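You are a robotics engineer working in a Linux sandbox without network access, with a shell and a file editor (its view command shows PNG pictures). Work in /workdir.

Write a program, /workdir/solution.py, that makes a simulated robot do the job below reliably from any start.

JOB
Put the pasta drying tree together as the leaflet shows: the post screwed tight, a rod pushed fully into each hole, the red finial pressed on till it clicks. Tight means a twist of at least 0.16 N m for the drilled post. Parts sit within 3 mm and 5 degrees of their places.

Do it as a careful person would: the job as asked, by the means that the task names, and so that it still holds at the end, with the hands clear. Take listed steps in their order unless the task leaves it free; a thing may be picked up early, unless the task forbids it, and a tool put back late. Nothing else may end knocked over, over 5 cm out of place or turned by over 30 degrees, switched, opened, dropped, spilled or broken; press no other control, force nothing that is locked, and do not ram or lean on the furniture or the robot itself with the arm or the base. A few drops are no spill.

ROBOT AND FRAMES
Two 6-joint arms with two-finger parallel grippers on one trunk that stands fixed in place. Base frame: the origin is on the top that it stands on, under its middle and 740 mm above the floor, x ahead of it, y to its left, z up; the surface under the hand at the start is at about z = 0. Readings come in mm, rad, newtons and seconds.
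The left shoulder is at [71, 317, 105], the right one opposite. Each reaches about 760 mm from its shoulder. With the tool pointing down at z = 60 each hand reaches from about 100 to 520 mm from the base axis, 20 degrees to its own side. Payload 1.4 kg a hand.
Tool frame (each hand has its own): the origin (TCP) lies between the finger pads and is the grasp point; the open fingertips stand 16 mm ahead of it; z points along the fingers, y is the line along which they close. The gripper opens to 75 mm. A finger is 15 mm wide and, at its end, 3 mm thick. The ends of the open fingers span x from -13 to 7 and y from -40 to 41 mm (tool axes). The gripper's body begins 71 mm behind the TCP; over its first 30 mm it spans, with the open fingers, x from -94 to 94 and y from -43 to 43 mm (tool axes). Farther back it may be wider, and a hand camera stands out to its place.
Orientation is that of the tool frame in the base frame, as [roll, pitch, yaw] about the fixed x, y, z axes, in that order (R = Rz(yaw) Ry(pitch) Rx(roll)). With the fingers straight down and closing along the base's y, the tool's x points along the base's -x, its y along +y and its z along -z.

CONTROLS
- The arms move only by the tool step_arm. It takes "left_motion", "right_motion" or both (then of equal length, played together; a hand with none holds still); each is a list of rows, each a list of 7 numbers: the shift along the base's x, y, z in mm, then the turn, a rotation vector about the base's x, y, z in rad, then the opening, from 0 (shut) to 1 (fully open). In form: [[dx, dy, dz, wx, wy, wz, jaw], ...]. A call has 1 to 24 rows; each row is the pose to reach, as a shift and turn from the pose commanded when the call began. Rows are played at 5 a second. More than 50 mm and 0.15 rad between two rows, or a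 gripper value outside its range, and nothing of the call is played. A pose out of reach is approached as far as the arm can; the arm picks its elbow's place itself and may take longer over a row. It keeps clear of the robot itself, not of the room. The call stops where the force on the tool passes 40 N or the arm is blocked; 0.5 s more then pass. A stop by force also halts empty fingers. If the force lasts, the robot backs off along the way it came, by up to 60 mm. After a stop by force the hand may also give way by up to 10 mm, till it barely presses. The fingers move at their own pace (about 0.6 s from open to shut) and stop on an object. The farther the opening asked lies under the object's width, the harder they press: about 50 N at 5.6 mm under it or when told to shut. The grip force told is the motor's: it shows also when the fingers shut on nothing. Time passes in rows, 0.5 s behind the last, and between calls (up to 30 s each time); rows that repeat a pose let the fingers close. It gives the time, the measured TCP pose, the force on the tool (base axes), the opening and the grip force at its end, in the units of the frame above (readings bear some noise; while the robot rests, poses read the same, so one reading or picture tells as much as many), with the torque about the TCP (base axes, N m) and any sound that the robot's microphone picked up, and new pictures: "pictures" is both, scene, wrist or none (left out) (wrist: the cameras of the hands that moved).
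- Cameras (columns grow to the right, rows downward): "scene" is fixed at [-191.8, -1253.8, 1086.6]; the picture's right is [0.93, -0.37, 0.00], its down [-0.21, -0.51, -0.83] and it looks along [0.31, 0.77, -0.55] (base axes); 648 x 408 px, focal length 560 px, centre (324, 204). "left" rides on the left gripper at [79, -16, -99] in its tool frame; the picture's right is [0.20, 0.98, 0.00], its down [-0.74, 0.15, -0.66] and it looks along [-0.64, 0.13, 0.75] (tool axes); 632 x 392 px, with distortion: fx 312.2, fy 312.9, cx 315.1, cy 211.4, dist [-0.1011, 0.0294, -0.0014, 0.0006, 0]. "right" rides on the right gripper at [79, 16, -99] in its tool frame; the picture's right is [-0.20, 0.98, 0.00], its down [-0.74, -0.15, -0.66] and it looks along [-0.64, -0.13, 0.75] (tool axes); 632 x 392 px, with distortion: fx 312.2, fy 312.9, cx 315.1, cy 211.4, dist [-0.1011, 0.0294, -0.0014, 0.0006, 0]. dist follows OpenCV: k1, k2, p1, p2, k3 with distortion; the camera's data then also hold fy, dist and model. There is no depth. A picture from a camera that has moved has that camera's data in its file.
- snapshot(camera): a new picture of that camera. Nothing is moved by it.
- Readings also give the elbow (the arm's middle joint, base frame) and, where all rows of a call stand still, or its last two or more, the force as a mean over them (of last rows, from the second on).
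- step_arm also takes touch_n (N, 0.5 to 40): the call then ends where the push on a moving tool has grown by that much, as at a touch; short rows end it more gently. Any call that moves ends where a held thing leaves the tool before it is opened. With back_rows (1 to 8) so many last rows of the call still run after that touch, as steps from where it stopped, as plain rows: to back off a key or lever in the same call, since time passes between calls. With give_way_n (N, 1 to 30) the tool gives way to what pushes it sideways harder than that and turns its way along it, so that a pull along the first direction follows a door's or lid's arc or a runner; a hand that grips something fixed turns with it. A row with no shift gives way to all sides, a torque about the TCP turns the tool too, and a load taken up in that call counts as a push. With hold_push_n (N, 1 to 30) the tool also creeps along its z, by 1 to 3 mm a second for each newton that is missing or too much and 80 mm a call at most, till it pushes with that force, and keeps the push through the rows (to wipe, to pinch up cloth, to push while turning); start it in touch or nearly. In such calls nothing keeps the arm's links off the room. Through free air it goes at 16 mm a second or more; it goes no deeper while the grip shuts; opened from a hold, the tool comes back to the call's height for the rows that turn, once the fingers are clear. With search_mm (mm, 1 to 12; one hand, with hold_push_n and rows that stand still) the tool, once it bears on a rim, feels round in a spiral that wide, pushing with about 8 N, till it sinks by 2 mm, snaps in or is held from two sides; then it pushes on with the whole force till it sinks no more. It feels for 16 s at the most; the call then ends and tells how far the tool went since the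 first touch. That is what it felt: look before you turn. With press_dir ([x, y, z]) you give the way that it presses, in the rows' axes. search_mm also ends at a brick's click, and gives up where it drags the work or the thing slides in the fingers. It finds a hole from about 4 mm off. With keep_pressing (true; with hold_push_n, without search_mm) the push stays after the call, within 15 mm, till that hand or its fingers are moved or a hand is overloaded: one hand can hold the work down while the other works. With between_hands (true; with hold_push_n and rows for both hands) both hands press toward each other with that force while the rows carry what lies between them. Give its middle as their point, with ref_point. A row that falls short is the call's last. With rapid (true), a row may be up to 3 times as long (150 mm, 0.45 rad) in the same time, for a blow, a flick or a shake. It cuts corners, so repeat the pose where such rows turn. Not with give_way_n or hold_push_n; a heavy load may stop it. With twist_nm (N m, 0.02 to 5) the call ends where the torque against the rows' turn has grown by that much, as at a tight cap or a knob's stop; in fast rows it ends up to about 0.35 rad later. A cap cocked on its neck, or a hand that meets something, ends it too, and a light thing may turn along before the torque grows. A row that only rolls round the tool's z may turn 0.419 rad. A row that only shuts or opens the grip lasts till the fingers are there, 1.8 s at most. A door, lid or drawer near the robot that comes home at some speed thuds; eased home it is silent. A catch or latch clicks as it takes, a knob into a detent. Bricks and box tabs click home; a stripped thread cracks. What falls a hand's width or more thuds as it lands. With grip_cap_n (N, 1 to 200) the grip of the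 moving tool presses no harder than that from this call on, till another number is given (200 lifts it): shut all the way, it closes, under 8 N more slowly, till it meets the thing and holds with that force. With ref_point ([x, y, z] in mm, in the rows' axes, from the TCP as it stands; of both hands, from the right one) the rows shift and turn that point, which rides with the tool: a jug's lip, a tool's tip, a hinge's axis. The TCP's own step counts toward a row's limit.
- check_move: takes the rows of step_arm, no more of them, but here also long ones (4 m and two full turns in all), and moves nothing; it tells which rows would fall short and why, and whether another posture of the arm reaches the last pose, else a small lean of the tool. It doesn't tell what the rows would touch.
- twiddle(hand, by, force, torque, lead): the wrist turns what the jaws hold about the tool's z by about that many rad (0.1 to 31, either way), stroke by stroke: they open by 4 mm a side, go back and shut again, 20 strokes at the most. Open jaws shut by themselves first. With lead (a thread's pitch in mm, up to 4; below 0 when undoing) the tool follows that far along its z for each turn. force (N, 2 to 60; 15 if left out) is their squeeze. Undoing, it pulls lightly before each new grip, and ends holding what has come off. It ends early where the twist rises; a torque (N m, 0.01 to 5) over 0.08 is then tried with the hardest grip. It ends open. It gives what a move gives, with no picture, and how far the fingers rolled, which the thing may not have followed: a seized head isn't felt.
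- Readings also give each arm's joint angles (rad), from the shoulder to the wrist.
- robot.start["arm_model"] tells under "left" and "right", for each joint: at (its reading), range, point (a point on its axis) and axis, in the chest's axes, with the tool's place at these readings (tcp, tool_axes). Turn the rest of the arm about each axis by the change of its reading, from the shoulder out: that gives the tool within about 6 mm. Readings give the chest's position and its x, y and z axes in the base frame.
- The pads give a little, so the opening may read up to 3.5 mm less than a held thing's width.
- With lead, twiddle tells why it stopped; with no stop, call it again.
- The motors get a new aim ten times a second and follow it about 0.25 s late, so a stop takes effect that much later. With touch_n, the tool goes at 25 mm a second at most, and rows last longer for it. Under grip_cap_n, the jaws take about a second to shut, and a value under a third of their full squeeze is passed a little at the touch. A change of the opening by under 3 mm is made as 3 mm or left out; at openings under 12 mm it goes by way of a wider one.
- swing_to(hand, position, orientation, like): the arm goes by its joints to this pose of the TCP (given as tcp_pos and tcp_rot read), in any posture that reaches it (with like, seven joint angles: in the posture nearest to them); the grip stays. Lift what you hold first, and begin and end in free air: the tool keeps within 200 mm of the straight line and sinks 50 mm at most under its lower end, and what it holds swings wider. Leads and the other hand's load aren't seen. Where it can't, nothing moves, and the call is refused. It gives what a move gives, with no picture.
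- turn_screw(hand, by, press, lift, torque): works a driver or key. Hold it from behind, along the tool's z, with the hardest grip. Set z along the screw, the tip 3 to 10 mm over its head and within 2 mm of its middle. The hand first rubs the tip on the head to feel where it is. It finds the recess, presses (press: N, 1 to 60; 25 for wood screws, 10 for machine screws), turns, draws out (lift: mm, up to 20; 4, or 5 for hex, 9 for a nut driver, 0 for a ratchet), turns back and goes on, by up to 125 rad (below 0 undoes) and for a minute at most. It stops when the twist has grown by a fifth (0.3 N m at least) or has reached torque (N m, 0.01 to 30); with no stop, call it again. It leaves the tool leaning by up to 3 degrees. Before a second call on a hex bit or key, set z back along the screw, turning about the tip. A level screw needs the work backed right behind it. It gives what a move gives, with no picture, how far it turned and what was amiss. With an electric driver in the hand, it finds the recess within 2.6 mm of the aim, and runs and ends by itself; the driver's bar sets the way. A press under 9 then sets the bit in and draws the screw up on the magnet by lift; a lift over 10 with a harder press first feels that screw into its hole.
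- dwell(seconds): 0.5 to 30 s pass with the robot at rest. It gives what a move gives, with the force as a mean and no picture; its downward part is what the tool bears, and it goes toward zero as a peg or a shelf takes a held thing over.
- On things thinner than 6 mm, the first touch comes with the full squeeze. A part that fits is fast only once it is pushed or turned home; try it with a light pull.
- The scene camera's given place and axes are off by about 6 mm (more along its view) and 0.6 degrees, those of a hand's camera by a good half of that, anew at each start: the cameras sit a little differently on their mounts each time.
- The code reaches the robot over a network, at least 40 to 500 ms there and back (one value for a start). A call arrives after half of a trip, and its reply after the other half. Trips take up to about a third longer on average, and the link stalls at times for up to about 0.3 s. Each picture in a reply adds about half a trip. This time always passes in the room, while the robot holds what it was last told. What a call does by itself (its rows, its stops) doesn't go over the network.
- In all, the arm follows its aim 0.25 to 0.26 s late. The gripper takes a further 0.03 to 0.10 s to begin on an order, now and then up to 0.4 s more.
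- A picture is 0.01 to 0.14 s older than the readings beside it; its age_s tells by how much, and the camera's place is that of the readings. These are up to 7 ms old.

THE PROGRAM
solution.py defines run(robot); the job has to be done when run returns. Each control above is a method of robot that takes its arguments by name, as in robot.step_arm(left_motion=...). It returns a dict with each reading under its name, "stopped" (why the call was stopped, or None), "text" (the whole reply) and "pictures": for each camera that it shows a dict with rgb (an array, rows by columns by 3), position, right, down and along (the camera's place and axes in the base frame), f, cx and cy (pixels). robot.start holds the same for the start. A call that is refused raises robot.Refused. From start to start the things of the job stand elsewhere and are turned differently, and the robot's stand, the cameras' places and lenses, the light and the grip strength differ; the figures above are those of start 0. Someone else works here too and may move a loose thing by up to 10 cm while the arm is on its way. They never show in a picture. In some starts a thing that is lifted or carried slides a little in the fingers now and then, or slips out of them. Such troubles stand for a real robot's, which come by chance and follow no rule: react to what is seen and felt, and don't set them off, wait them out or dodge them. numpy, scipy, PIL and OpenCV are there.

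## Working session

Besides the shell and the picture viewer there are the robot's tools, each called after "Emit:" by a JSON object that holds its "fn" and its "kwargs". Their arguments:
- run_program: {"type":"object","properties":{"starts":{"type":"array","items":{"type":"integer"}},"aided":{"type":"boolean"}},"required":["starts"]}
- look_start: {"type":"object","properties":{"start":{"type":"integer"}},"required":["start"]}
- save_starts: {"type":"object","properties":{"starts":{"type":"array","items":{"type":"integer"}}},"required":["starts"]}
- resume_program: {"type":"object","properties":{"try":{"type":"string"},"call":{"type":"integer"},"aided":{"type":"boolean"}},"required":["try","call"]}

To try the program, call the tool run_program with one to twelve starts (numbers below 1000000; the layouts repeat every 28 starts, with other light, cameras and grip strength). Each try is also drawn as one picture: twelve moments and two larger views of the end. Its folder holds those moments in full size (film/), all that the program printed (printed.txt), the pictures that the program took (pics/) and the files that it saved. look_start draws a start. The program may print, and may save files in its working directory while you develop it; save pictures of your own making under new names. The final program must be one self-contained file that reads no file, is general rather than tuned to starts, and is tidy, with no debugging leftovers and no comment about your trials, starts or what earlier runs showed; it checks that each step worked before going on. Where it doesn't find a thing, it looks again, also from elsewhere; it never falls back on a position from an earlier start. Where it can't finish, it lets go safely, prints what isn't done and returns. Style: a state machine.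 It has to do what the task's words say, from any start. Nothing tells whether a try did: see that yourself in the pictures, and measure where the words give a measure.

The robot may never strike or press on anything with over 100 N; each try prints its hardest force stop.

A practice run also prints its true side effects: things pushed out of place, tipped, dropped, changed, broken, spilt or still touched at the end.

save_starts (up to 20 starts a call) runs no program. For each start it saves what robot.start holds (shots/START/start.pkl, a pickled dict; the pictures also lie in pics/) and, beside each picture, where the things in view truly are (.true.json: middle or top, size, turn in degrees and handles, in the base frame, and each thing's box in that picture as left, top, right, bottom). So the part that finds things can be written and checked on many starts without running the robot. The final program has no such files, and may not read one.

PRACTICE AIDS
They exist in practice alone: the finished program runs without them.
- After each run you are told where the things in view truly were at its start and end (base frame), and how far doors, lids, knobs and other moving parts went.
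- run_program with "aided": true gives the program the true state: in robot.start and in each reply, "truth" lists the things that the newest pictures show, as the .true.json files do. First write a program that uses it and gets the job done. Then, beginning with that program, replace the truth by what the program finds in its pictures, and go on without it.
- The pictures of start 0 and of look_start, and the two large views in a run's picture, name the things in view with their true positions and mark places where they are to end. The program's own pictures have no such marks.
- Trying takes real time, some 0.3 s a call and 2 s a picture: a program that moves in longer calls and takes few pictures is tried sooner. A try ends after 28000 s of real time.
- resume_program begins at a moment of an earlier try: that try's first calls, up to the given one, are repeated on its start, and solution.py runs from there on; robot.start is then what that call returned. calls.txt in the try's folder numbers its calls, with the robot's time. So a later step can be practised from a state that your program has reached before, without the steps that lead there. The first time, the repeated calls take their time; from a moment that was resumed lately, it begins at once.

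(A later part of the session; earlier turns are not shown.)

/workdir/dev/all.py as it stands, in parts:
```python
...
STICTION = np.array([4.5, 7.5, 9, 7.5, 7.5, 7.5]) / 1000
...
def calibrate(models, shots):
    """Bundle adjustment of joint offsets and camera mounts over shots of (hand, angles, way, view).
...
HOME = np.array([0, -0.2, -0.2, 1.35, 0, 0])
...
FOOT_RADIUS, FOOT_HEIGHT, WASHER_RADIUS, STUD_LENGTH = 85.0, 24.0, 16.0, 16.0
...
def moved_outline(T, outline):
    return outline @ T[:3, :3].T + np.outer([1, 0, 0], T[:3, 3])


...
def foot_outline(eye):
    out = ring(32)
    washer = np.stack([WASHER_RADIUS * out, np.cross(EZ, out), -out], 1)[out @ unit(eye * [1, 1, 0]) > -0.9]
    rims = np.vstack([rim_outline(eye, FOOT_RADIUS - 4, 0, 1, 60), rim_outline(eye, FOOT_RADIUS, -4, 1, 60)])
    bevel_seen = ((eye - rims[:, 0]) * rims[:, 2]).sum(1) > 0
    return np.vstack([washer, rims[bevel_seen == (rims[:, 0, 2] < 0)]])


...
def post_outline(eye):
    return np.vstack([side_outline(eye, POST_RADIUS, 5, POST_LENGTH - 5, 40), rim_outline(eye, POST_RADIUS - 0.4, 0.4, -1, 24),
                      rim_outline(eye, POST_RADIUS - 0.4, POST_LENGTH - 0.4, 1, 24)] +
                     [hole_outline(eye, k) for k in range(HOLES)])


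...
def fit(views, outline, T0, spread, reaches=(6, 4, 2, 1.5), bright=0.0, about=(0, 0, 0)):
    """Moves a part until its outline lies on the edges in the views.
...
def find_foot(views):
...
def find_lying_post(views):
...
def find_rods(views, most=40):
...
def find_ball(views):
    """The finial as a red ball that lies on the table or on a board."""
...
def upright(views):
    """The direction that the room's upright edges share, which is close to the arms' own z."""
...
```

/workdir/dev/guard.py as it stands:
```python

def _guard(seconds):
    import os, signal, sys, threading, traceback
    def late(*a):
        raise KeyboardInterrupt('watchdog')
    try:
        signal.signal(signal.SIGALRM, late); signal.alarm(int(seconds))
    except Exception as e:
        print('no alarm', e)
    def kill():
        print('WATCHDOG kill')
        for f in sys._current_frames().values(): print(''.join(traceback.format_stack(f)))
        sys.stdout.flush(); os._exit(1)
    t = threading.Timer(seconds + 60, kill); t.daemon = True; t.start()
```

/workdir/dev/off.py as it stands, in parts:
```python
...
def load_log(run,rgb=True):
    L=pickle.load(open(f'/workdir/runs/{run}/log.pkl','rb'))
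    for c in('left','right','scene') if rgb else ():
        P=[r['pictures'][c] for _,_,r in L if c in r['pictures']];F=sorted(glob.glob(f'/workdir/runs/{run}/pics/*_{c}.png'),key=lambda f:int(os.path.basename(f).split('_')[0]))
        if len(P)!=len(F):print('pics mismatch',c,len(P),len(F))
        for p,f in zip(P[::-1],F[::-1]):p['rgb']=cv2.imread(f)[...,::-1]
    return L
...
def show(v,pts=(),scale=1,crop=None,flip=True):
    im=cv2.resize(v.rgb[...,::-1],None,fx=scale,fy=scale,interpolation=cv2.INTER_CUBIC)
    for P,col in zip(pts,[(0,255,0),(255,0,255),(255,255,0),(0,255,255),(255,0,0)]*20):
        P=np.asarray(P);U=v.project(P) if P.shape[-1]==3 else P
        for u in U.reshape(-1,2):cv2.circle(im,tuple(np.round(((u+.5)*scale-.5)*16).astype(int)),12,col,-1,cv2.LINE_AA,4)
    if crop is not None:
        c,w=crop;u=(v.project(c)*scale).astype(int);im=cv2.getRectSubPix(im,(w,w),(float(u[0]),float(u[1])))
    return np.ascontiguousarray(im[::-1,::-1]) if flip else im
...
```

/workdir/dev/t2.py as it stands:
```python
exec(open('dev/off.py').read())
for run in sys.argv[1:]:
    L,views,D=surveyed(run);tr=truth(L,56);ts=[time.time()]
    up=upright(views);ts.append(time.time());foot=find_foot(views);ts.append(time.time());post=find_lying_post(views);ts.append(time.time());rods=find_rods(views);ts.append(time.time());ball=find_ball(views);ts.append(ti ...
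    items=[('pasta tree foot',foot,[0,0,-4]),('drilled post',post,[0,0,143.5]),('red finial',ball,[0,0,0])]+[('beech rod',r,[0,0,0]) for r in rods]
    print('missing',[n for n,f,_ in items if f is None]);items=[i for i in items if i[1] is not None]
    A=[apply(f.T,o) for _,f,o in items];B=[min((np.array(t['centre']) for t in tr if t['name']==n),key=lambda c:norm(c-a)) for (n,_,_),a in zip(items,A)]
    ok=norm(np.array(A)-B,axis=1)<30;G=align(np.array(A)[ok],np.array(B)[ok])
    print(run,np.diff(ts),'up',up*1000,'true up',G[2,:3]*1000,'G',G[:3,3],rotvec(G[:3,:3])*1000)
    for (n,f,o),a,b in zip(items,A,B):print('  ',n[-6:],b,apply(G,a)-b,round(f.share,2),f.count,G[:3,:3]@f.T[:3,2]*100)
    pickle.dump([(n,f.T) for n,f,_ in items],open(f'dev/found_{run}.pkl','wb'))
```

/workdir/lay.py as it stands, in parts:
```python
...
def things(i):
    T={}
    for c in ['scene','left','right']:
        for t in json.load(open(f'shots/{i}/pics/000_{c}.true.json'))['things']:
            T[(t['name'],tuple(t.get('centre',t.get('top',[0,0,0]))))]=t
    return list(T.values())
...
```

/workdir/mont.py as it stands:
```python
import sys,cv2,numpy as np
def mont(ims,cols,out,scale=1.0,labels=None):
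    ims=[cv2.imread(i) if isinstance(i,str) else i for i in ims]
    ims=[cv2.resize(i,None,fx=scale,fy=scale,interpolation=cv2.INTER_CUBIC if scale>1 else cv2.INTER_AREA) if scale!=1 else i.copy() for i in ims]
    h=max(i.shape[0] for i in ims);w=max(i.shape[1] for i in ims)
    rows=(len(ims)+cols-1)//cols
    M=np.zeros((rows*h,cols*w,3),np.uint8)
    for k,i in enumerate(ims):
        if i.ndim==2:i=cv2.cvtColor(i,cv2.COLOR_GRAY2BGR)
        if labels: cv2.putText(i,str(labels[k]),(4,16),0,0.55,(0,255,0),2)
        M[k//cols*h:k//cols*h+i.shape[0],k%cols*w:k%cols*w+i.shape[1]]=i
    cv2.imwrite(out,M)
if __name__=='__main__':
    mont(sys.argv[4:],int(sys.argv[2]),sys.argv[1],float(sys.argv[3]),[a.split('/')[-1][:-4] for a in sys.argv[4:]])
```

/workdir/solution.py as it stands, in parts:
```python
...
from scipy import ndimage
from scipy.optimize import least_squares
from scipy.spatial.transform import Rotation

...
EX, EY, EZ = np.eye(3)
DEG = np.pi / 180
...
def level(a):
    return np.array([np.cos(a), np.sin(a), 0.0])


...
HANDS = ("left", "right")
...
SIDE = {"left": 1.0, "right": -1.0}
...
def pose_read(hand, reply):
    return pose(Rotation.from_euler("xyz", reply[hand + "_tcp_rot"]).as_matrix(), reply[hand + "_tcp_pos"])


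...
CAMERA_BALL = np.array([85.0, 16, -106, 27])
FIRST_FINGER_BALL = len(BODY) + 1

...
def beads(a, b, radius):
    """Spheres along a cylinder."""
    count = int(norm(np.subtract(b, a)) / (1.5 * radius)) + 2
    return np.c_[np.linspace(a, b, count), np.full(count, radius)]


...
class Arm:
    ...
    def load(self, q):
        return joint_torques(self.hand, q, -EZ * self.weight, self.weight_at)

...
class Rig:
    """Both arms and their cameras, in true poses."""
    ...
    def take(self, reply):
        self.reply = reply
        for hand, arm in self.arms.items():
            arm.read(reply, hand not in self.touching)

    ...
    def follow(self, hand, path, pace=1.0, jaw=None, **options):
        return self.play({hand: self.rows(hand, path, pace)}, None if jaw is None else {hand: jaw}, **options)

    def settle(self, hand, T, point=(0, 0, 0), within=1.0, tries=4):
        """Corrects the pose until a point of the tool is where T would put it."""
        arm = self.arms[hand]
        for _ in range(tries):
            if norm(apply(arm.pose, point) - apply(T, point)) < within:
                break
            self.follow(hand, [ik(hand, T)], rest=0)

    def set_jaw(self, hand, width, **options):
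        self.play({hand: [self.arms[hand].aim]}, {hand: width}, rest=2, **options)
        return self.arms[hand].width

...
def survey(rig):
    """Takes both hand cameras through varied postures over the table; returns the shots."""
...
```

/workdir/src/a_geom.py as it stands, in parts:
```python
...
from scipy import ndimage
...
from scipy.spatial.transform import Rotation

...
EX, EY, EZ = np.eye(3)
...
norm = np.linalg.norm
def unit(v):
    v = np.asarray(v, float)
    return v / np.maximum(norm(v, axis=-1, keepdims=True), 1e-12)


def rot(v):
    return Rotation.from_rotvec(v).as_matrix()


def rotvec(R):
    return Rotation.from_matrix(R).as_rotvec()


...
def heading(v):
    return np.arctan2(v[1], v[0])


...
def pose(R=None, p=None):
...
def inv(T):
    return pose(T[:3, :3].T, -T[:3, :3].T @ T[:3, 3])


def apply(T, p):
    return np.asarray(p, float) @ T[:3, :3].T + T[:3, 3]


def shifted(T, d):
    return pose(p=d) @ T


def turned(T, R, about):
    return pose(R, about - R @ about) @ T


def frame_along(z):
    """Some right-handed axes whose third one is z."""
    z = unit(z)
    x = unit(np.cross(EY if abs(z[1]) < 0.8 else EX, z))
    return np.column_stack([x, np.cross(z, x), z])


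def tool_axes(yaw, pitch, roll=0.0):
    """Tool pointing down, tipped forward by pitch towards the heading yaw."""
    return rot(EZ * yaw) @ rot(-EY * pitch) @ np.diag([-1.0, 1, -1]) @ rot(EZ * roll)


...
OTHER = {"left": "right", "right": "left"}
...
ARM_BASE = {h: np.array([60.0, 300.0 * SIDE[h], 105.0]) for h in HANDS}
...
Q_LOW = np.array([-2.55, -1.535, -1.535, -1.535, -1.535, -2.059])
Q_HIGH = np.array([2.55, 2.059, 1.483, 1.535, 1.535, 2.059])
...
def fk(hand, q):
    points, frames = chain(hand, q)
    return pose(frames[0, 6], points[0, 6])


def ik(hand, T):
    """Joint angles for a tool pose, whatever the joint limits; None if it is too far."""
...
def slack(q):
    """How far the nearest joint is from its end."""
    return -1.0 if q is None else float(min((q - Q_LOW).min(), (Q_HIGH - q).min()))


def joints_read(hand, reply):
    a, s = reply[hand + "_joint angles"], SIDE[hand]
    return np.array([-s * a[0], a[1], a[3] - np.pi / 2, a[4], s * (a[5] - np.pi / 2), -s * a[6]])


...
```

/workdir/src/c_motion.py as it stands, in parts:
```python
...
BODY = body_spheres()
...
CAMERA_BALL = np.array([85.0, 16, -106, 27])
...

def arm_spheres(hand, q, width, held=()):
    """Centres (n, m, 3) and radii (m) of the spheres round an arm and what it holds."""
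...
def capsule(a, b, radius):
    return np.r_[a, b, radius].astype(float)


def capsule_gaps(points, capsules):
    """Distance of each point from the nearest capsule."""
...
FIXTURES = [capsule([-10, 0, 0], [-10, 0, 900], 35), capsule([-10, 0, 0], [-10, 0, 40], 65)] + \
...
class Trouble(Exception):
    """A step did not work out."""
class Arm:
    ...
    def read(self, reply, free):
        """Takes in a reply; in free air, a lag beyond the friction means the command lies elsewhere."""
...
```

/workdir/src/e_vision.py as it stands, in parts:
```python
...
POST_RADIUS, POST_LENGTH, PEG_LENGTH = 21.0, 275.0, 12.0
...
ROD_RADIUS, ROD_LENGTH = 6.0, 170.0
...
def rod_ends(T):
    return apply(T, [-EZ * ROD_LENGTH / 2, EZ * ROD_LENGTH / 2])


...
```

View /workdir/v/a.png

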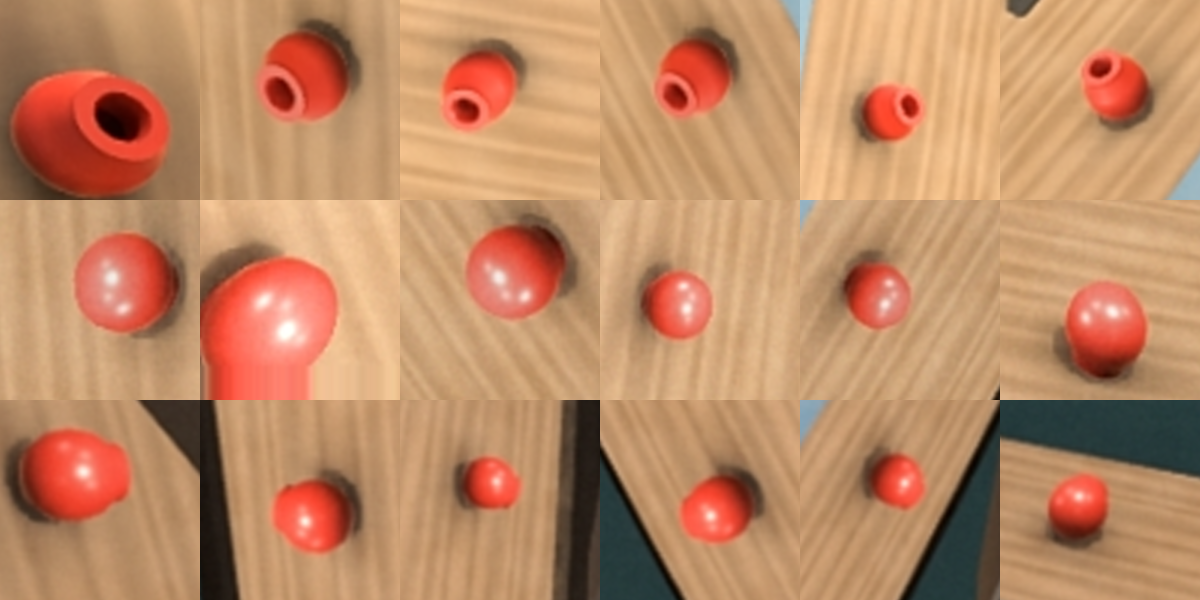

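```bash
cd /workdir; sed -i 's/ramp(t\[..., 1\] - 0.3 \* t\[..., 0\], -0.05, 0.05)/ramp(t[..., 1] - 0.7 * t[..., 0], 0.14, 0.26)/' src/e_vision.py
cat > src/f_world.py <<'EOF'


# ------------------------------------------------------------- planning moves

LOW_THINGS = 45.0
JOINT_COST = np.array([2.0, 2, 1.5, 1.3, 1.3, 1.2])


def post_capsules(T):
    return [capsule(*apply(T, [EZ * 10, EZ * (POST_LENGTH - 6)]), POST_RADIUS + 1)]


def rod_capsules(T):
    return [capsule(*rod_ends(T), ROD_RADIUS)]


def clutter_spheres(points, heights):
    """Spheres round the clusters of spots that stand higher than the parts on the table."""
    points = points[(heights > LOW_THINGS) & (norm(points[:, :2], axis=1) < 1000)]
    points = points[(cdist(points, points) < 35).sum(1) > 2]
    kept = points[np.unique(np.round(points / 35), axis=0, return_index=True)[1]]
    return np.c_[kept, np.full(len(kept), 28.0)]


class World:
    """The table and what stands on it, for keeping the arms clear of them and of each other."""

    def __init__(self, rig):
        self.rig, self.arms = rig, rig.arms
        self.up, self.base = EZ, np.zeros(3)
        self.things = {}
        self.clutter = np.zeros((0, 4))
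        self.random = np.random.default_rng(0)

    def height(self, points):
        return (points - self.base) @ self.up

    def body(self, hand, q=None, width=None):
        arm = self.arms[hand]
        centres, radii = arm_spheres(hand, arm.q if q is None else q, arm.width if width is None else width, arm.held)
        return np.c_[centres[0], radii]

    def gaps(self, hand, qs, width=None, held=None, other=None, touch=(), floor=LOW_THINGS, things=None):
        """The least clearance of each posture. The fingers and their load may meet the things named in touch."""
        arm = self.arms[hand]
        centres, radii = arm_spheres(hand, qs, arm.width if width is None else width, arm.held if held is None else held)
        gaps = self.height(centres) - floor
        if "table" in touch:
            gaps[:, FIRST_FINGER_BALL:] = 1e3
        for name, capsules in (self.things if things is None else things).items():
            part = slice(FIRST_FINGER_BALL if name in touch else None)
            gaps[:, part] = np.minimum(gaps[:, part], capsule_gaps(centres[:, part], capsules))
        gaps = np.minimum(gaps, capsule_gaps(centres, FIXTURES[:2]))
        tool = centres[:, FIRST_TOOL_BALL:]
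        own = norm(tool[:, :, None] - centres[:, None, :FOREARM_MIDDLE], axis=-1) - radii[:FOREARM_MIDDLE]
        gaps[:, FIRST_TOOL_BALL:] = np.min([gaps[:, FIRST_TOOL_BALL:], capsule_gaps(tool, FIXTURES[2:]), own.min(-1)], 0)
        balls = np.vstack([self.clutter, self.body(OTHER[hand]) if other is None else other])
        if len(balls):
            gaps = np.minimum(gaps, (cdist(centres.reshape(-1, 3), balls[:, :3]) - balls[:, 3]).min(1).reshape(gaps.shape))
        return (gaps - radii).min(1)

    def route(self, hand, goal, margin=18.0, **allow):
        """A path of joint angles that keeps clear, by way of random postures if need be."""
        start = self.arms[hand].q
        ends = np.array([start, goal])
        tight = np.minimum(self.gaps(hand, ends, **allow) - 3, margin)

        def dense(a, b):
            return np.linspace(a, b, int(abs((b - a) * JOINT_COST).max() / 0.07) + 2)

        def free(qs):
            away = abs((qs[:, None] - ends) * JOINT_COST).max(2)
            return self.gaps(hand, qs, **allow) > np.minimum((tight + 25 * away).min(1), margin)

        seeds = np.vstack([ends, np.c_[ends[:, :1], [HOME[1:]] * 2], ends - [0, 0.35, 0.3, 0, 0, 0]])
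        for count in (0, 40, 150, 400):
            mix = self.random.dirichlet(np.full(6, 0.3), count) @ seeds
            mix += self.random.normal(0, 1, (count, 6)) * self.random.uniform(0.05, 0.2 + count / 1000, (count, 1))
            mix = np.clip(mix, Q_LOW + [0.2, 0.3, 0.3, 0.15, 0.3, 0.15], Q_HIGH - [0.2, 0.3, 0.2, 0.15, 0.3, 0.15])
            mix = mix[[self.reach(hand, fk(hand, q), like=q) is not None for q in mix]]
            nodes = np.vstack([ends, mix[free(mix)]]) if len(mix) else ends
            steps = abs((nodes[:, None] - nodes) * JOINT_COST)
            cost, cleared = steps.max(2) + 0.2 * steps.sum(2) + 0.1, set()
            for _ in range(count + 1):
                before = dijkstra(cost, indices=0, return_predecessors=True)[1]
                if before[1] < 0:
                    break
                legs = [(before[1], 1)]
                while legs[0][0]:
                    legs.insert(0, (before[legs[0][0]], legs[0][0]))
                for a, b in legs:
                    if (a, b) not in cleared and not free(dense(nodes[a], nodes[b])).all():
                        cost[a, b] = cost[b, a] = 0
                        break
                    cleared.add((a, b))
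                else:
                    return np.vstack([dense(nodes[a], nodes[b])[1:] for a, b in legs])
        raise Trouble(f"no clear way for the {hand} arm")

    def reach(self, hand, T, spare=0.06, like=None):
        """Joint angles for a tool pose, with something to spare to every limit; else None."""
        q = ik(hand, T)
        if q is None or abs(q[4]) > 1.41 - spare or q[2] < -1.1 + 2 * spare or slack(q - self.arms[hand].model.offset) < spare:
            return None
        if norm((apply(T, [-44, 0, -166.3]) - ARM_BASE[hand])[:2]) < 70:
            return None
        return q if like is None or abs(q - like).max() < 0.5 else None

    def straight(self, hand, A, B, about=(0, 0, 0), spare=0.02):
        """Joint angles that carry a point of the tool straight from pose A to pose B; None if out of reach."""
        turn, a, b = rotvec(B[:3, :3] @ A[:3, :3].T), apply(A, about), apply(B, about)
        path = []
        for t in np.linspace(0, 1, int(max(norm(b - a) / 12, norm(turn) / 0.06)) + 2)[1:]:
            q = self.reach(hand, shifted(turned(A, rot(t * turn), a), t * (b - a)), spare, path[-1] if path else None)
            if q is None:
                return None
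            path.append(q)
        return np.array(path)

    def screens(self, hand):
        """Spheres that may stand between a hand's camera and the work: the other arm."""
        arm = self.arms[OTHER[hand]]
        centres, radii = arm_spheres(arm.hand, arm.q, arm.width)
        return np.c_[centres[0], radii]

    def viewpoint(self, hand, points, distance, dislike, touch=()):
        """A clear posture from which the camera sees the points; dislike rates the direction from them to it."""
        arm, middle = self.arms[hand], np.mean(points, 0)
        others = [c for name, capsules in self.things.items() if name not in touch for c in capsules]
        screens, options = self.screens(hand), []
        for attempt in range(6000):
            out = unit(self.random.normal(size=3))
            cost = dislike(out)
            if cost > 0.5 + attempt / 1500:
                continue
            far = self.random.uniform(0.9, 1.15 + attempt / 5000)
            axes = frame_along(-out) @ rot(EZ * self.random.uniform(0, 2 * np.pi)) @ rot([-0.2, 0, 0] + self.random.normal(0, 0.1, 3))
            camera = pose(axes, middle + out * distance * far)
            seen = apply(inv(camera), points)
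            flat = seen[:, :2] / seen[:, 2:]
            if abs(flat[:, 0]).max() > 0.85 or flat[:, 1].min() < -0.62 or flat[:, 1].max() > 0.15:
                continue
            q = self.reach(hand, camera @ inv(arm.model.mount), 0.1)
            if q is None:
                continue
            sight = np.linspace(points, camera[:3, 3], 16)[1:]
            hidden = (cdist(sight.reshape(-1, 3), screens[:, :3]) < screens[:, 3]).any(1).reshape(sight.shape[:2])
            hidden = (hidden | (capsule_gaps(sight, others) < 0)).any(0).mean()
            options.append((cost + 2 * far + 5 * hidden + 0.25 * abs((q - arm.q) * JOINT_COST).max(), q))
            if len(options) % 40 == 0 and (self.gaps(hand, np.array([q for _, q in options])) > 18).sum() > 12:
                break
        options.sort(key=lambda option: option[0])
        return next((q for _, q in options if self.gaps(hand, q)[0] > 18), None)
EOF
python3 - <<'EOF'
s=open('/workdir/src/a_geom.py').read()
s=s.replace('from scipy.optimize import least_squares\n','from scipy.sparse.csgraph import dijkstra\nfrom scipy.spatial.distance import cdist\n')
open('/workdir/src/a_geom.py','w').write(s)
s=open('/workdir/src/c_motion.py').read()
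s=s.replace('FIRST_FINGER_BALL = len(BODY) + 1','FOREARM_MIDDLE, FIRST_TOOL_BALL, FIRST_FINGER_BALL = 8, 15, len(BODY) + 1')
open('/workdir/src/c_motion.py','w').write(s)
EOF
python3 - <<'EOF'
exec(open('/workdir/dev/off.py').read())
L=load_log('007_start3',False);r=L[4][2];print(L[4][0]);print(r['text']);print(r.keys())
for t in L[0][2]['truth'][:4]:print(t)
EOF
```

```text
step_arm
time: 5.3
left_tcp_pos: [322.8, 564.3, 370.5]
left_tcp_rot: [2.351, 0.152, 2.18]
left_force: [-0.9, -1.6, -3.4]
left_ft_torque: [-0.11, -0.03, 0.04]
left_grip_width: 75.0
left_grip_force: 0.1
left_joint angles: [-0.771, 0.0, 0.0, 1.037, 1.328, 1.349, -1.58]
left_elbow: [74.0, 314.0, 369.0]
right_tcp_pos: [254.1, -593.6, 275.9]
right_tcp_rot: [-2.534, 0.236, -2.416]
right_force: [0.4, 0.2, 2.8]
right_ft_torque: [0.06, 0.02, -0.02]
right_grip_width: 75.0
right_grip_force: 0.1
right_joint angles: [-0.997, -0.113, 0.0, 1.459, 1.206, 1.292, -1.564]
right_elbow: [54.9, -292.0, 367.0]
left joints allow a turn about the tool's z of: [0.349, -0.873]
right joints allow a turn about the tool's z of: [3.84, -0.349]
chest position: [0.1, -0.0, 105.0]
chest axes: [[1.0, 0.0, 0.0], [0.0, 1.0, 0.0], [0.0, 0.0, 1.0]]
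dict_keys(['stopped', 'text', 'time', 'left_tcp_pos', 'left_tcp_rot', 'left_force', 'left_ft_torque', 'left_grip_width', 'left_grip_force', 'left_joint angles', 'left_elbow', 'right_tcp_pos', 'right_tcp_rot', 'right_force', 'right_ft_torque', 'right_grip_width', 'right_grip_force', 'right_joint angles', 'right_elbow', "left joints allow a turn about the tool's z of", "right joints allow a turn about the tool's z of", 'chest position', 'chest axes', 'truth', 'pictures'])
{'name': 'pasta tree foot', 'centre': [363.0, 230.0, 20.0], 'size': [170.0, 170.0, 40.0], 'yaw': 2.0, 'tilt': 0, 'foot_top_z': [0.0, 40.0]}
{'name': 'beech rod', 'centre': [311.0, 414.0, 24.0], 'size': [170.0, 12.0, 12.0], 'yaw': 0.0, 'tilt': 8, 'foot_top_z': [17.0, 31.0]}
{'name': 'beech rod', 'centre': [451.0, 445.0, 14.0], 'size': [170.0, 12.0, 12.0], 'yaw': 92.0, 'tilt': 1, 'foot_top_z': [8.0, 20.0]}
{'name': 'beech rod', 'centre': [311.0, 504.0, 24.0], 'size': [170.0, 12.0, 12.0], 'yaw': 0.0, 'tilt': 8, 'foot_top_z': [17.0, 31.0]}
```

```bash
cd /workdir; cat > src/g_hands.py <<'EOF'


# ------------------------------------------------------- what the hands can do

def crosswise(point, axis, toward, pitch=0.0):
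    """A tool pose across a cylinder, tipped by pitch along its axis; the camera is on the axis' other side."""
    z = unit(toward - axis * (toward @ axis))
    return pose(np.column_stack([-axis, np.cross(axis, z), z]) @ rot(-EY * pitch), point)


def elevation(out):
    return np.arcsin(out[2])


class Hands:
    """Planned moves, looks and grasps."""

    def __init__(self, robot):
        self.rig = Rig(robot)
        self.arms, self.world = self.rig.arms, World(self.rig)

    def run_along(self, hand, path, pace=1.0, jaw=None, **options):
        if path is None:
            raise Trouble(f"the {hand} arm can't reach")
        why = self.rig.follow(hand, path, pace, jaw, **options)
        if why:
            raise Trouble(f"the {hand} arm stopped: {why}")

    def go(self, hand, q, jaw=None, pace=1.0, **allow):
        self.run_along(hand, None if q is None else self.world.route(hand, q, **allow), pace, jaw)

    def slide(self, hand, T, pace=0.4, about=(0, 0, 0), jaw=None, **options):
        self.run_along(hand, self.world.straight(hand, self.arms[hand].pose, T, about, 0.0), pace, jaw, **options)

    def look(self, hand):
        view = self.rig.look(hand)
        view.screens = self.world.screens(hand)
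        return view

    def look_at(self, hand, points, distance, dislike, touch=()):
        self.go(hand, self.world.viewpoint(hand, points, distance, dislike, touch))
        return self.look(hand)

    def carry(self, hand, spheres=(), weight=0.0):
        """Notes what a hand holds, as spheres in the tool's axes."""
        arm = self.arms[hand]
        arm.held, arm.weight = np.reshape(spheres, (-1, 4)), weight
        arm.weight_at = arm.held[:, :3].mean(0) if len(arm.held) else np.zeros(3)
EOF
cat > dev/rec.py <<'EOF'

import pickle, time, traceback, io, base64, zlib
class Rec:
    def __init__(s, robot):
        s._r = robot; s.Refused = robot.Refused; s.start = robot.start; s.log = []; s.note('start', {}, robot.start); s.t0 = time.time(); s.first = 0
    def note(s, name, a, r):
        r = dict(r); r['pictures'] = {c: {k: v for k, v in p.items() if k != 'rgb'} for c, p in r.get('pictures', {}).items()}
        s.log.append((name, a, r))
    def __getattr__(s, name):
        def f(**a):
            if len(s.log) > 5000: raise KeyboardInterrupt('too many calls')
            r = getattr(s._r, name)(**a); s.note(name, a, r); return r
        return f
    def save(s): pickle.dump(s.log, open('log.pkl', 'wb'))
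def extra(r): return [l for l in r['text'].split('\n') if not l.startswith(('left_', 'right_', 'chest', 'time')) and 'allow a turn' not in l]
np.set_printoptions(precision=1, suppress=True, linewidth=170)
def freeze(obj):
    class P(pickle.Pickler):
        def persistent_id(s, o):
            if isinstance(o, Rec): return 'robot'
            if isinstance(o, dict) and 'pictures' in o and 'text' in o: return 'reply'
            if isinstance(o, type) and globals().get(o.__name__) is o and o.__module__ == Rec.__module__: return o.__name__
    b = io.BytesIO(); P(b, 4).dump(obj); return zlib.compress(b.getvalue(), 1)
def thaw(data, robot=None):
    class U(pickle.Unpickler):
        def persistent_load(s, k): return robot if k == 'robot' else (robot and robot.start) if k == 'reply' else globals()[k]
    return U(io.BytesIO(zlib.decompress(data))).load()
def keep(name, obj): open(name + '.frz', 'wb').write(freeze(obj))
def mark(job, name):
    r = job.rig.robot; keep('cp_%d_%s' % (r.first + len(r.log) - 1, name), job); say('MARK', r.first + len(r.log) - 1, name)
def say(*a):
    with open('out.txt', 'a') as f: print(*[round(float(x), 2) if isinstance(x, (float, np.floating)) else x for x in a], file=f)
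def true(job, *names, camera='scene'):
    r = job.rig.robot.snapshot(camera=camera) if camera else job.rig.robot.log[-1][2]
    return [(t['name'][-4:], t['centre'], t.get('yaw'), t.get('tilt')) for t in r.get('truth', []) if any(n in t['name'] for n in names) and 'board' not in t['name']]
EOF
cat > build.py <<'EOF'
"""build.py experiment.py [checkpoint.frz] [guard seconds]: dev build of solution.py"""
import sys,glob,base64,os
parts=''.join(open(f).read() for f in sorted(glob.glob('src/[a-z]_*.py')))
if sys.argv[1]=='final':
    open('solution.py','w').write(parts);sys.exit()
cp=next((a for a in sys.argv[2:] if a.endswith('.frz')),None);sec=next((int(a) for a in sys.argv[2:] if a.isdigit()),900)
s=parts+open('dev/guard.py').read()+open('dev/rec.py').read()+open(sys.argv[1]).read()
s+=f'''
STATE={base64.b64encode(open(cp,'rb').read()) if cp else None!r}
def run(robot):
    _guard({sec});robot=Rec(robot);robot.first={int(os.path.basename(cp).split('_')[1]) if cp else 0}
    try: experiment(robot, thaw(base64.b64decode(STATE),robot) if STATE else None)
    except BaseException: print(traceback.format_exc()[-900:])
    finally: robot.save()
'''
compile(s,'solution.py','exec');open('solution.py','w').write(s)
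EOF
cat > dev/e1.py <<'EOF'
def experiment(robot, J):
    J=Hands(robot);rig,W,A=J.rig,J.world,J.arms
    shots=survey(rig);n,pts=calibrate({h:a.model for h,a in A.items()},shots);rig.take(rig.reply);views=[s[3] for s in shots]
    W.up=upright(views);J.foot=find_foot(views).T;J.post=find_lying_post(views).T;J.rods=[r.T for r in find_rods(views)];b=find_ball(views);J.ball=b and b.T
    W.base=J.foot[:3,3]-W.up*FOOT_HEIGHT;W.clutter=clutter_spheres(pts,W.height(pts))
    say(n,W.up*1000,J.foot[:3,2]*1000,J.foot[:3,3],len(J.rods),J.ball,len(W.clutter),W.height(apply(J.post,[[0,0,0],[0,0,275]])))
    mark(J,'surveyed')
    h='right';a=A[h];ax=J.post[:3,2]
    G=crosswise(apply(J.post,EZ*150),ax,-W.up,-0.15);P=G@pose(p=-EZ*70)
    J.go(h,W.reach(h,P),jaw=64);rig.settle(h,P,within=1.5);J.slide(h,G,0.3);say('at',(a.pose-G)[:3,3])
    rig.touching.add(h);say('width',rig.set_jaw(h,0),(a.pose-G)[:3,3],a.strain,extra(rig.reply));J.grip=inv(a.pose)@J.post
    J.carry(h,beads(*apply(J.grip,[EZ*10,EZ*275]),22),2.6)
    J.slide(h,shifted(a.pose,W.up*80),0.3);say('lift',a.strain,a.force,extra(rig.reply));rig.touching.clear()
    mark(J,'lifted')
    best=[]
    for yaw in np.arange(-180,180,10)*DEG:
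        T=crosswise(J.foot[:3,3]+W.up*(150+50),W.up,level(yaw),-0.15);q=W.reach(h,T)
        if q is not None:best.append((yaw,q,T));say(yaw/DEG,q,W.gaps(h,q,floor=20))
    yaw,q,T=best[-2];J.go(h,q,pace=0.7,floor=25);J.yaw=yaw
    own=J.look(h);vs=[]
    pts=J.foot[:3,3]+np.outer([0,120],W.up)
    for k in range(2):
        v=J.look_at('left',pts,220,lambda o:2*abs(elevation(o)-0.5)+(k and 0.6*abs(unit(o[:2])@unit((vs[0].eye-pts[0])[:2]))));vs.append(v)
    keep('views',(own,vs,a.pose,J.grip,J.foot));say(true(J,'post','foot'))
    mark(J,'over')
EOF
cat > dev/mock.py <<'EOF'
exec(open('/workdir/dev/off.py').read())
class Mock:
    """Replays a log as long as the calls match it, then acts as an ideal arm."""
    Refused=RuntimeError
    def __init__(s,L,n):s.L=L;s.i=0;s.n=n;s.start=s.last=L[0][2];s.pic={}
    def snapshot(s,camera):
        s.i+=1
        if s.i<=s.n:s.pic[camera]=s.L[s.i][2]
        return s.pic.get(camera,s.start)
    def step_arm(s,**a):
        s.i+=1
        if s.i<=s.n:s.last=s.L[s.i][2];return s.last
        r=dict(s.last)
        for h in HANDS:
            if h+'_motion' in a:
                M=np.array(a[h+'_motion']);assert len(M)<=24;D=np.diff(np.vstack([np.zeros(7),M]),axis=0);assert norm(D[:,:3],axis=1).max()<50,D
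                T=pose_read(h,r);T=pose(rot(M[-1,3:6])@T[:3,:3],T[:3,3]+M[-1,:3]);q=ik(h,T);k=SIDE[h]
                r[h+'_tcp_pos']=T[:3,3];r[h+'_tcp_rot']=Rotation.from_matrix(T[:3,:3]).as_euler('xyz');r[h+'_grip_width']=M[-1,6]*75
                r[h+'_joint angles']=[-k*q[0],q[1],0,q[2]+np.pi/2,q[3],k*q[4]+np.pi/2,-k*q[5]]
        s.last=r;return r
if __name__=='__main__':
    L=load_log(sys.argv[1]);os.makedirs('/tmp/mock',exist_ok=True);os.system('rm -f /tmp/mock/*');src=open('/workdir/solution.py').read();os.chdir('/tmp/mock')
    exec(compile(src,'/workdir/solution.py','exec'));run(Mock(L,int(sys.argv[2])));os.system('cat out.txt')
EOF
python3 build.py dev/e1.py 500; time OMP_NUM_THREADS=1 python3 dev/mock.py 007_start3 54
```

```text
[3440 3849] [   8.8   -3.4 1000. ] [  -0.1   -1.  1000. ] [353.5 223.4  24.7] 9 [[  1.   -0.    0.  574.4]
 [  0.    1.    0.  433.5]
 [ -0.   -0.    1.   17.1]
 [  0.    0.    0.    1. ]] 117 [36.5 35.8]
MARK 54 surveyed
Traceback (most recent call last):
  File "/workdir/solution.py", line 1347, in run
    try: experiment(robot, thaw(base64.b64decode(STATE),robot) if STATE else None)
         ~~~~~~~~~~^^^^^^^^^^^^^^^^^^^^^^^^^^^^^^^^^^^^^^^^^^^^^^^^^^^^^^^^^^^^^^^
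  File "/workdir/solution.py", line 1327, in experiment
    J.go(h,W.reach(h,P),jaw=64);rig.settle(h,P,within=1.5);J.slide(h,G,0.3);say('at',(a.pose-G)[:3,3])
    ~~~~^^^^^^^^^^^^^^^^^^^^^^^
  File "/workdir/solution.py", line 1250, in go
    self.run_along(hand, None if q is None else self.world.route(hand, q, **allow), pace, jaw)
    ~~~~~~~~~~~~~~^^^^^^^^^^^^^^^^^^^^^^^^^^^^^^^^^^^^^^^^^^^^^^^^^^^^^^^^^^^^^^^^^^^^^^^^^^^^
  File "/workdir/solution.py", line 1244, in run_along
    raise Trouble(f"the {hand} arm can't reach")
Trouble: the right arm can't reach

real	0m19.290s
user	0m18.026s
sys	0m1.654s
```

```bash
cd /workdir; python3 - <<'EOF'
exec(open('/workdir/dev/off.py').read())
for r in (150,200,250,300,350,400,450,500,550,600,650):
    row=[]
    for z in (25,60,100,140):
        ok=[p for p in range(-60,90,2) if slack(ik('right',pose(tool_axes(0,p*DEG),[60+r,-300,z])))>0.04]
        row.append((min(ok),max(ok)) if ok else None)
    print(r,row)
EOF
python3 - <<'EOF'
s=open('/workdir/src/f_world.py').read()
s=s.replace('''    def screens(self, hand):''','''    def above(self, hand, T, height):
        """A pose higher up, with the tool tipped forward as far as the wrist needs there."""
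        T = shifted(T, self.up * height)
        forward = np.cross(level(heading(T[:3, 3] - ARM_BASE[hand])), EZ)
        options = (turned(T, rot(forward * a), T[:3, 3]) for a in np.arange(0, 0.8, 0.04))
        return next((option for option in options if self.reach(hand, option) is not None), T)

    def screens(self, hand):''')
open('/workdir/src/f_world.py','w').write(s)
EOF
sed -i 's/P=G@pose(p=-EZ\*70)/P=W.above(h,G,70)/; s/-0.15)/-0.1)/g' dev/e1.py
python3 build.py dev/e1.py 500; time OMP_NUM_THREADS=1 python3 dev/mock.py 007_start3 54
```

```text
150 [(-52, 50), (-40, 52), (-24, 58), (-6, 64)]
200 [(-42, 54), (-32, 66), (-20, 70), (-8, 74)]
250 [(-34, 58), (-26, 66), (-16, 76), (-6, 86)]
300 [(-26, 66), (-20, 72), (-12, 78), (-4, 88)]
350 [(-18, 78), (-12, 84), (-6, 88), (2, 88)]
400 [(-10, 82), (-6, 86), (0, 88), (6, 88)]
450 [(0, 84), (2, 88), (8, 88), (14, 88)]
500 [(10, 88), (12, 88), (18, 88), (22, 88)]
550 [(22, 88), (24, 88), (28, 88), (32, 88)]
600 [(32, 88), (34, 88), (38, 88), (42, 88)]
650 [(44, 88), (46, 88), (50, 88), (54, 88)]
[3440 3849] [   8.8   -3.4 1000. ] [  -0.1   -1.  1000. ] [353.5 223.4  24.7] 9 [[  1.   -0.    0.  574.4]
 [  0.    1.    0.  433.5]
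 [ -0.   -0.    1.   17.1]
 [  0.    0.    0.    1. ]] 117 [36.5 35.8]
MARK 54 surveyed
at [ 0.2 -0.2 -8. ]
width 0.0 [ 0.2 -0.2 -8. ] [-0.  0. -0. -0. -0. -0.] []
Traceback (most recent call last):
  File "/workdir/solution.py", line 1354, in run
    try: experiment(robot, thaw(base64.b64decode(STATE),robot) if STATE else None)
         ~~~~~~~~~~^^^^^^^^^^^^^^^^^^^^^^^^^^^^^^^^^^^^^^^^^^^^^^^^^^^^^^^^^^^^^^^
  File "/workdir/solution.py", line 1337, in experiment
    J.slide(h,shifted(a.pose,W.up*80),0.3);say('lift',a.strain,a.force,extra(rig.reply));rig.touching.clear()
    ~~~~~~~^^^^^^^^^^^^^^^^^^^^^^^^^^^^^^^
  File "/workdir/solution.py", line 1260, in slide
    self.run_along(hand, self.world.straight(hand, self.arms[hand].pose, T, about, 0.0), pace, jaw, **options)
    ~~~~~~~~~~~~~~^^^^^^^^^^^^^^^^^^^^^^^^^^^^^^^^^^^^^^^^^^^^^^^^^^^^^^^^^^^^^^^^^^^^^^^^^^^^^^^^^^^^^^^^^^^^
  File "/workdir/solution.py", line 1251, in run_along
    raise Trouble(f"the {hand} arm can't reach")
Trouble: the right arm can't reach

real	0m18.024s
user	0m18.073s
sys	0m1.282s
```

```bash
cd /workdir; sed -i 's/J.slide(h,shifted(a.pose,W.up\*80),0.3)/J.slide(h,W.above(h,a.pose,80),0.3)/' dev/e1.py
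python3 - <<'EOF'
s=open('/workdir/dev/mock.py').read()
s=s.replace("T=pose_read(h,r);T=pose(rot(M[-1,3:6])@T[:3,:3],T[:3,3]+M[-1,:3]);q=ik(h,T);k=SIDE[h]",
"""C=s.cmd.get(h,pose_read(h,r));q=joints_read(h,r);k=SIDE[h]
                for m in M:s.cmd[h]=pose(rot(m[3:6])@C[:3,:3],C[:3,3]+m[:3]);c=ik(h,s.cmd[h]);q=np.clip(q,c-STICTION,c+STICTION)
                T=fk(h,q)""").replace("s.pic={}","s.pic={};s.cmd={}")
open('/workdir/dev/mock.py','w').write(s)
EOF
python3 build.py dev/e1.py 500; time OMP_NUM_THREADS=1 python3 dev/mock.py 007_start3 54 | tail -n +5
```

```text
MARK 54 surveyed
at [ 0.3  0.  -0.2]
width 0.0 [ 0.3  0.  -0.2] [-0. -0. -0. -0. -0. -0.] []
lift [-0. -0. -0. -0. -0.  0.] [ 0.9 -1.5 -2.3] []
MARK 60 lifted
0.0 [ 1.3  0.9 -0.8  0.3 -1.3  0.4] [-38.1]
10.0 [ 1.3  0.7 -0.4 -0.  -1.1  0.2] [-5.9]
20.0 [ 1.3  0.6 -0.2 -0.2 -0.9  0.1] [-5.9]
30.0 [ 1.2  0.5 -0.1 -0.3 -0.7  0.1] [-5.8]
40.0 [ 1.2  0.4 -0.  -0.3 -0.5  0.1] [-5.8]
50.0 [ 1.1  0.4  0.1 -0.4 -0.2  0. ] [-5.7]
60.0 [ 1.1  0.4  0.1 -0.4 -0.   0. ] [-5.6]
70.0 [ 1.   0.4  0.1 -0.4  0.2 -0. ] [-5.6]
80.0 [ 0.9  0.4  0.  -0.3  0.5 -0. ] [-5.5]
90.0 [ 0.9  0.5 -0.1 -0.3  0.7 -0.1] [-5.5]
100.0 [ 0.8  0.6 -0.2 -0.2  0.9 -0.1] [-5.5]
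110.0 [ 0.8  0.7 -0.4 -0.1  1.1 -0.2] [-5.5]
120.0 [ 0.8  0.8 -0.7  0.2  1.3 -0.3] [-5.5]
[('foot', [363.0, 230.0, 20.0], 2.0, 0), ('post', [364.0, -25.0, 35.0], -88.0, 90)]
MARK 68 over
real	0m15.677s
user	0m16.876s
sys	0m0.963s
```

```bash
cd /workdir; python3 - <<'EOF'
s=open('/workdir/src/g_hands.py').read()
s=s.replace('''    def slide(self''','''    def stand_aside(self, hand):
        self.go(hand, ASIDE[hand])

    def slide(self''').replace('''def crosswise(''','''ASIDE = {h: np.array([0.8 * SIDE[h], -0.6, 0.2, 1.2, 0, 0]) for h in HANDS}


def crosswise(''')
open('/workdir/src/g_hands.py','w').write(s)
EOF
sed -i "s/    best=\[\]/    best=[];J.stand_aside('left')/" dev/e1.py
python3 build.py dev/e1.py 500; time OMP_NUM_THREADS=1 python3 dev/mock.py 007_start3 54 | tail -n 5
```

```text
100.0 [ 0.8  0.6 -0.2 -0.2  0.9 -0.1] [41.7]
110.0 [ 0.8  0.7 -0.4 -0.1  1.1 -0.2] [41.7]
120.0 [ 0.8  0.8 -0.7  0.2  1.3 -0.3] [41.7]
[('foot', [363.0, 230.0, 20.0], 2.0, 0), ('post', [364.0, -25.0, 35.0], -88.0, 90)]
MARK 69 over
real	0m19.645s
user	0m17.987s
sys	0m1.799s
```

Emit:
{"fn": "run_program", "kwargs": {"starts": [3,8], "aided": true}}

```text
start 3: the program ran to its end; ended at 105 s after 71 calls; force stops 0; side effects: pt post is still touched; picture: runs/008_start3/film.png
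truly, at the start (base frame, mm): pasta tree foot middle [363.0, 230.0, 20.0], turned 2.0 degrees; beech rod middle [311.0, 414.0, 24.0], turned 0.0 degrees; beech rod middle [451.0, 445.0, 14.0], turned 92.0 degrees; beech rod middle [311.0, 504.0, 24.0], turned 0.0 degrees; beech rod middle [311.0, 549.0, 24.0], turned 0.0 degrees; beech rod middle [311.0, 594.0, 24.0], turned 0.0 degrees; beech rod middle [323.0, -93.0, 24.0], turned 2.0 degrees; beech rod middle [324.0, -138.0, 24.0], turned 2.0 degrees; beech rod middle [326.0, -183.0, 24.0], turned 2.0 degrees; beech rod middle [327.0, -228.0, 24.0], turned 2.0 degrees; drilled post middle [364.0, -25.0, 35.0], turned -88.0 degrees; red finial middle [578.0, 444.0, 18.0], turned -135.0 degrees; right rod board middle [364.0, -121.0, 18.0], turned -88.0 degrees; yellow t-shirt middle [598.0, 199.0, 32.0], its own corners (two of the hem, then the upper outer ends) [[519.0, 195.0, 1.0], [591.0, 203.0, 1.0], [647.0, 101.0, 1.0], [543.0, 276.0, 1.0]], the middle of its top edge [682.0, 177.0, 5.0], 21% lying open; left rod board middle [351.0, 514.0, 12.0], turned -90.0 degrees; pasta tree leaflet middle [665.0, -150.0, 133.0], turned -96.0 degrees
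truly, at the end (base frame, mm): pasta tree foot middle [363.0, 230.0, 20.0], turned 2.0 degrees; beech rod middle [311.0, 414.0, 24.0], turned 0.0 degrees; beech rod middle [451.0, 445.0, 14.0], turned 92.0 degrees; beech rod middle [311.0, 504.0, 24.0], turned 0.0 degrees; beech rod middle [311.0, 549.0, 24.0], turned 0.0 degrees; beech rod middle [311.0, 594.0, 24.0], turned 0.0 degrees; beech rod middle [323.0, -100.0, 24.0], turned 2.0 degrees; beech rod middle [324.0, -145.0, 24.0], turned 2.0 degrees; beech rod middle [326.0, -190.0, 24.0], turned 2.0 degrees; beech rod middle [327.0, -235.0, 24.0], turned 2.0 degrees; drilled post middle [359.0, 232.0, 225.0], turned 16.0 degrees; red finial middle [578.0, 444.0, 18.0], turned -135.0 degrees; yellow t-shirt middle [598.0, 199.0, 32.0], its own corners (two of the hem, then the upper outer ends) [[519.0, 195.0, 1.0], [591.0, 203.0, 1.0], [647.0, 101.0, 1.0], [543.0, 276.0, 1.0]], the middle of its top edge [682.0, 177.0, 5.0], 21% lying open; right rod board middle [364.0, -128.0, 18.0], turned -88.0 degrees; left rod board middle [351.0, 514.0, 12.0], turned -90.0 degrees

start 8: the program ran to its end; ended at 131 s after 69 calls; force stops 0; side effects: pt post is still touched; picture: runs/008_start8/film.png
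truly, at the start (base frame, mm): pasta tree foot middle [263.0, -108.0, 20.0], turned 64.0 degrees; beech rod middle [300.0, 156.0, 24.0], turned 0.0 degrees; beech rod middle [300.0, 201.0, 24.0], turned 0.0 degrees; beech rod middle [408.0, 215.0, 14.0], turned 87.0 degrees; beech rod middle [239.0, 267.0, 14.0], turned 21.0 degrees; beech rod middle [263.0, 356.0, 14.0], turned -19.0 degrees; beech rod middle [300.0, -346.0, 24.0], turned 0.0 degrees; beech rod middle [392.0, -387.0, 21.0], turned -175.0 degrees; beech rod middle [300.0, -436.0, 24.0], turned 0.0 degrees; beech rod middle [300.0, -481.0, 24.0], turned 0.0 degrees; drilled post middle [343.0, -279.0, 35.0], turned -90.0 degrees; left rod board middle [340.0, 255.0, 12.0], turned -90.0 degrees; right rod board middle [340.0, -375.0, 18.0], turned -90.0 degrees; pasta tree leaflet middle [633.0, -411.0, 133.0], turned -90.0 degrees; yellow t-shirt middle [548.0, -51.0, 32.0], its own corners (two of the hem, then the upper outer ends) [[469.0, -55.0, 1.0], [541.0, -47.0, 1.0], [597.0, -149.0, 1.0], [493.0, 26.0, 1.0]], the middle of its top edge [632.0, -73.0, 5.0], 21% lying open; t-shirt leaflet middle [229.0, -445.0, -123.0], turned -90.0 degrees
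truly, at the end (base frame, mm): pasta tree foot middle [263.0, -108.0, 20.0], turned 64.0 degrees; beech rod middle [300.0, 156.0, 24.0], turned 0.0 degrees; beech rod middle [300.0, 201.0, 24.0], turned 0.0 degrees; beech rod middle [239.0, 267.0, 14.0], turned 21.0 degrees; beech rod middle [263.0, 356.0, 14.0], turned -19.0 degrees; beech rod middle [300.0, -346.0, 24.0], turned 0.0 degrees; beech rod middle [392.0, -388.0, 21.0], turned -175.0 degrees; beech rod middle [300.0, -436.0, 24.0], turned 0.0 degrees; beech rod middle [300.0, -481.0, 24.0], turned 0.0 degrees; drilled post middle [259.0, -105.0, 217.0], turned -20.0 degrees; yellow t-shirt middle [548.0, -51.0, 32.0], its own corners (two of the hem, then the upper outer ends) [[469.0, -55.0, 1.0], [541.0, -47.0, 1.0], [597.0, -149.0, 1.0], [493.0, 26.0, 1.0]], the middle of its top edge [632.0, -73.0, 5.0], 21% lying open; left rod board middle [340.0, 255.0, 12.0], turned -90.0 degrees; right rod board middle [340.0, -376.0, 18.0], turned -90.0 degrees
```

```bash
cd /workdir; for r in 008_start3 008_start8; do grep -v '^-\?[0-9.]* \[' runs/$r/out.txt | tail -8; ls runs/$r; tail -3 runs/$r/calls.txt | cut -c1-150; done; cat >> dev/off.py <<'EOF'
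exec(open('/workdir/dev/rec.py').read())
def kept(run,name):return thaw(open(glob.glob(f'/workdir/runs/{run}/*{name}.frz')[0],'rb').read())
EOF
cat > dev/t5.py <<'EOF'
exec(open('dev/off.py').read())
ims=[]
for run in ('008_start3','008_start8'):
    own,vs,P,grip,foot=kept(run,'views')
    for name,V in (('own',[own]),('v0',vs[:1]),('v1',vs[1:]),('v01',vs),('all',[own]+vs)):
        f=fit(V,post_outline,P@grip,[4,4,4,.05,.05,.1],(8,4,2,1.5),about=EZ*150);print(name,f.T[:3,3],f.T[:3,2]*1000,heading(f.T[:3,0])/DEG,round(f.share,2),f.count)
        g=fit(V,foot_outline,foot,[4,4,2,.005,.005,1e-4]);print('     foot',g.T[:3,3],round(g.share,2),g.count)
    print((P@grip)[:3,3],(P@grip)[:3,2]*1000,foot[:3,3])
    for v in [own]+vs:ims.append(show(v,[moved_outline(f.T,post_outline(apply(inv(f.T),v.eye)))[:,0],moved_outline(g.T,foot_outline(apply(inv(g.T),v.eye)))[:,0]]))
mont(ims,3,'v/a.png')
EOF
OMP_NUM_THREADS=1 timeout 500 python3 dev/t5.py
```

```text
[3486 3934] [   6.6   -2.7 1000. ] [  -1.8    1.4 1000. ] [353.1 223.1  25. ] 10 [[  1.   -0.    0.  574.3]
MARK 54 surveyed
at [-13.8  -8.9   6.5]
width 41.3 [-12.9  -7.3   5.7] [-0. -0. -0. -0. -0. -0.] []
lift [-0.   0.7  0.1 -0.  -0.  -0. ] [ 4.9  5.  -1.9] []
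MARK 62 lifted
[('foot', [363.0, 230.0, 20.0], 2.0, 0), ('post', [359.0, 232.0, 225.0], 16.0, 5)]
MARK 71 over
calls.txt
cp_54_surveyed.frz
cp_62_lifted.frz
cp_71_over.frz
film
film.png
log.pkl
out.txt
pics
printed.txt
solution.py
views.frz
69 104.7 s step_arm
70 104.8 s snapshot
71 105.2 s snapshot
[2642 4083] [ 20.2   0.  999.8] [ 13.2  -3.5 999.9] [ 254.7 -110.6   21.1] 11 [[  1.    0.   -0.  565.1]
MARK 54 surveyed
at [ 2.3 -2.9  1.5]
width 41.2 [ 1.9 -2.8  1.2] [-0. -0. -0.  0. -0. -0.] []
lift [-0.   0.9 -0.  -0.  -0.  -0. ] [ 0.   0.  -4.6] []
MARK 60 lifted
[('foot', [263.0, -108.0, 20.0], 64.0, 0), ('post', [259.0, -105.0, 217.0], -20.0, 2)]
MARK 69 over
calls.txt
cp_54_surveyed.frz
cp_60_lifted.frz
cp_69_over.frz
film
film.png
log.pkl
out.txt
pics
printed.txt
solution.py
views.frz
67 129.6 s step_arm
68 130.1 s snapshot
69 131.0 s snapshot
own [346.1 238.4  86.3] [ 19.2 -76.  996.9] -73.68717449577002 0.98 48
     foot [353.1 223.1  25. ] 0.0 0
v0 [347.8 237.1  84.2] [ -8.5 -67.  997.7] -69.91328632974287 0.98 51
     foot [354.  223.4  24. ] 0.95 55
v1 [346.9 237.1  84.4] [  2.9 -95.2 995.5] -71.21408046842707 0.81 34
     foot [353.9 223.7  24.7] 0.88 57
v01 [347.  237.5  83.9] [ 30.2 -81.9 996.2] -71.80853134026287 0.92 87
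     foot [353.8 223.7  24.5] 0.89 110
all [347.2 237.2  84.9] [ 13.8 -77.1 996.9] -74.46311260966806 0.88 129
     foot [353.8 223.7  24.5] 0.89 110
[339.7 231.3  86. ] [ 17.3 -40.9 999. ] [353.1 223.1  25. ]
own [ 258.2 -103.9   73.1] [-11.   -3.3 999.9] -112.16390484028996 0.96 47
     foot [ 254.7 -110.6   21.1] 0.0 0
v0 [ 258.2 -107.9   71. ] [-18.7  17.9 999.7] -110.89874392710534 0.93 38
     foot [ 255.4 -110.6   20.4] 0.9 56
v1 [ 256.8 -108.    71. ] [-10.4  17.2 999.8] -110.8988048038132 1.0 48
     foot [ 254.  -109.9   21.3] 0.78 46
v01 [ 256.6 -106.7   71.8] [-10.1  11.8 999.9] -110.89697808760621 0.98 87
     foot [ 254.3 -109.7   21.2] 0.84 102
all [ 256.4 -106.4   72.1] [  -5.3    5.2 1000. ] -111.29864767846497 0.97 134
     foot [ 254.3 -109.7   21.2] 0.84 102
[ 253.5 -105.7   72.1] [ -9.    5.5 999.9] [ 254.7 -110.6   21.1]
```

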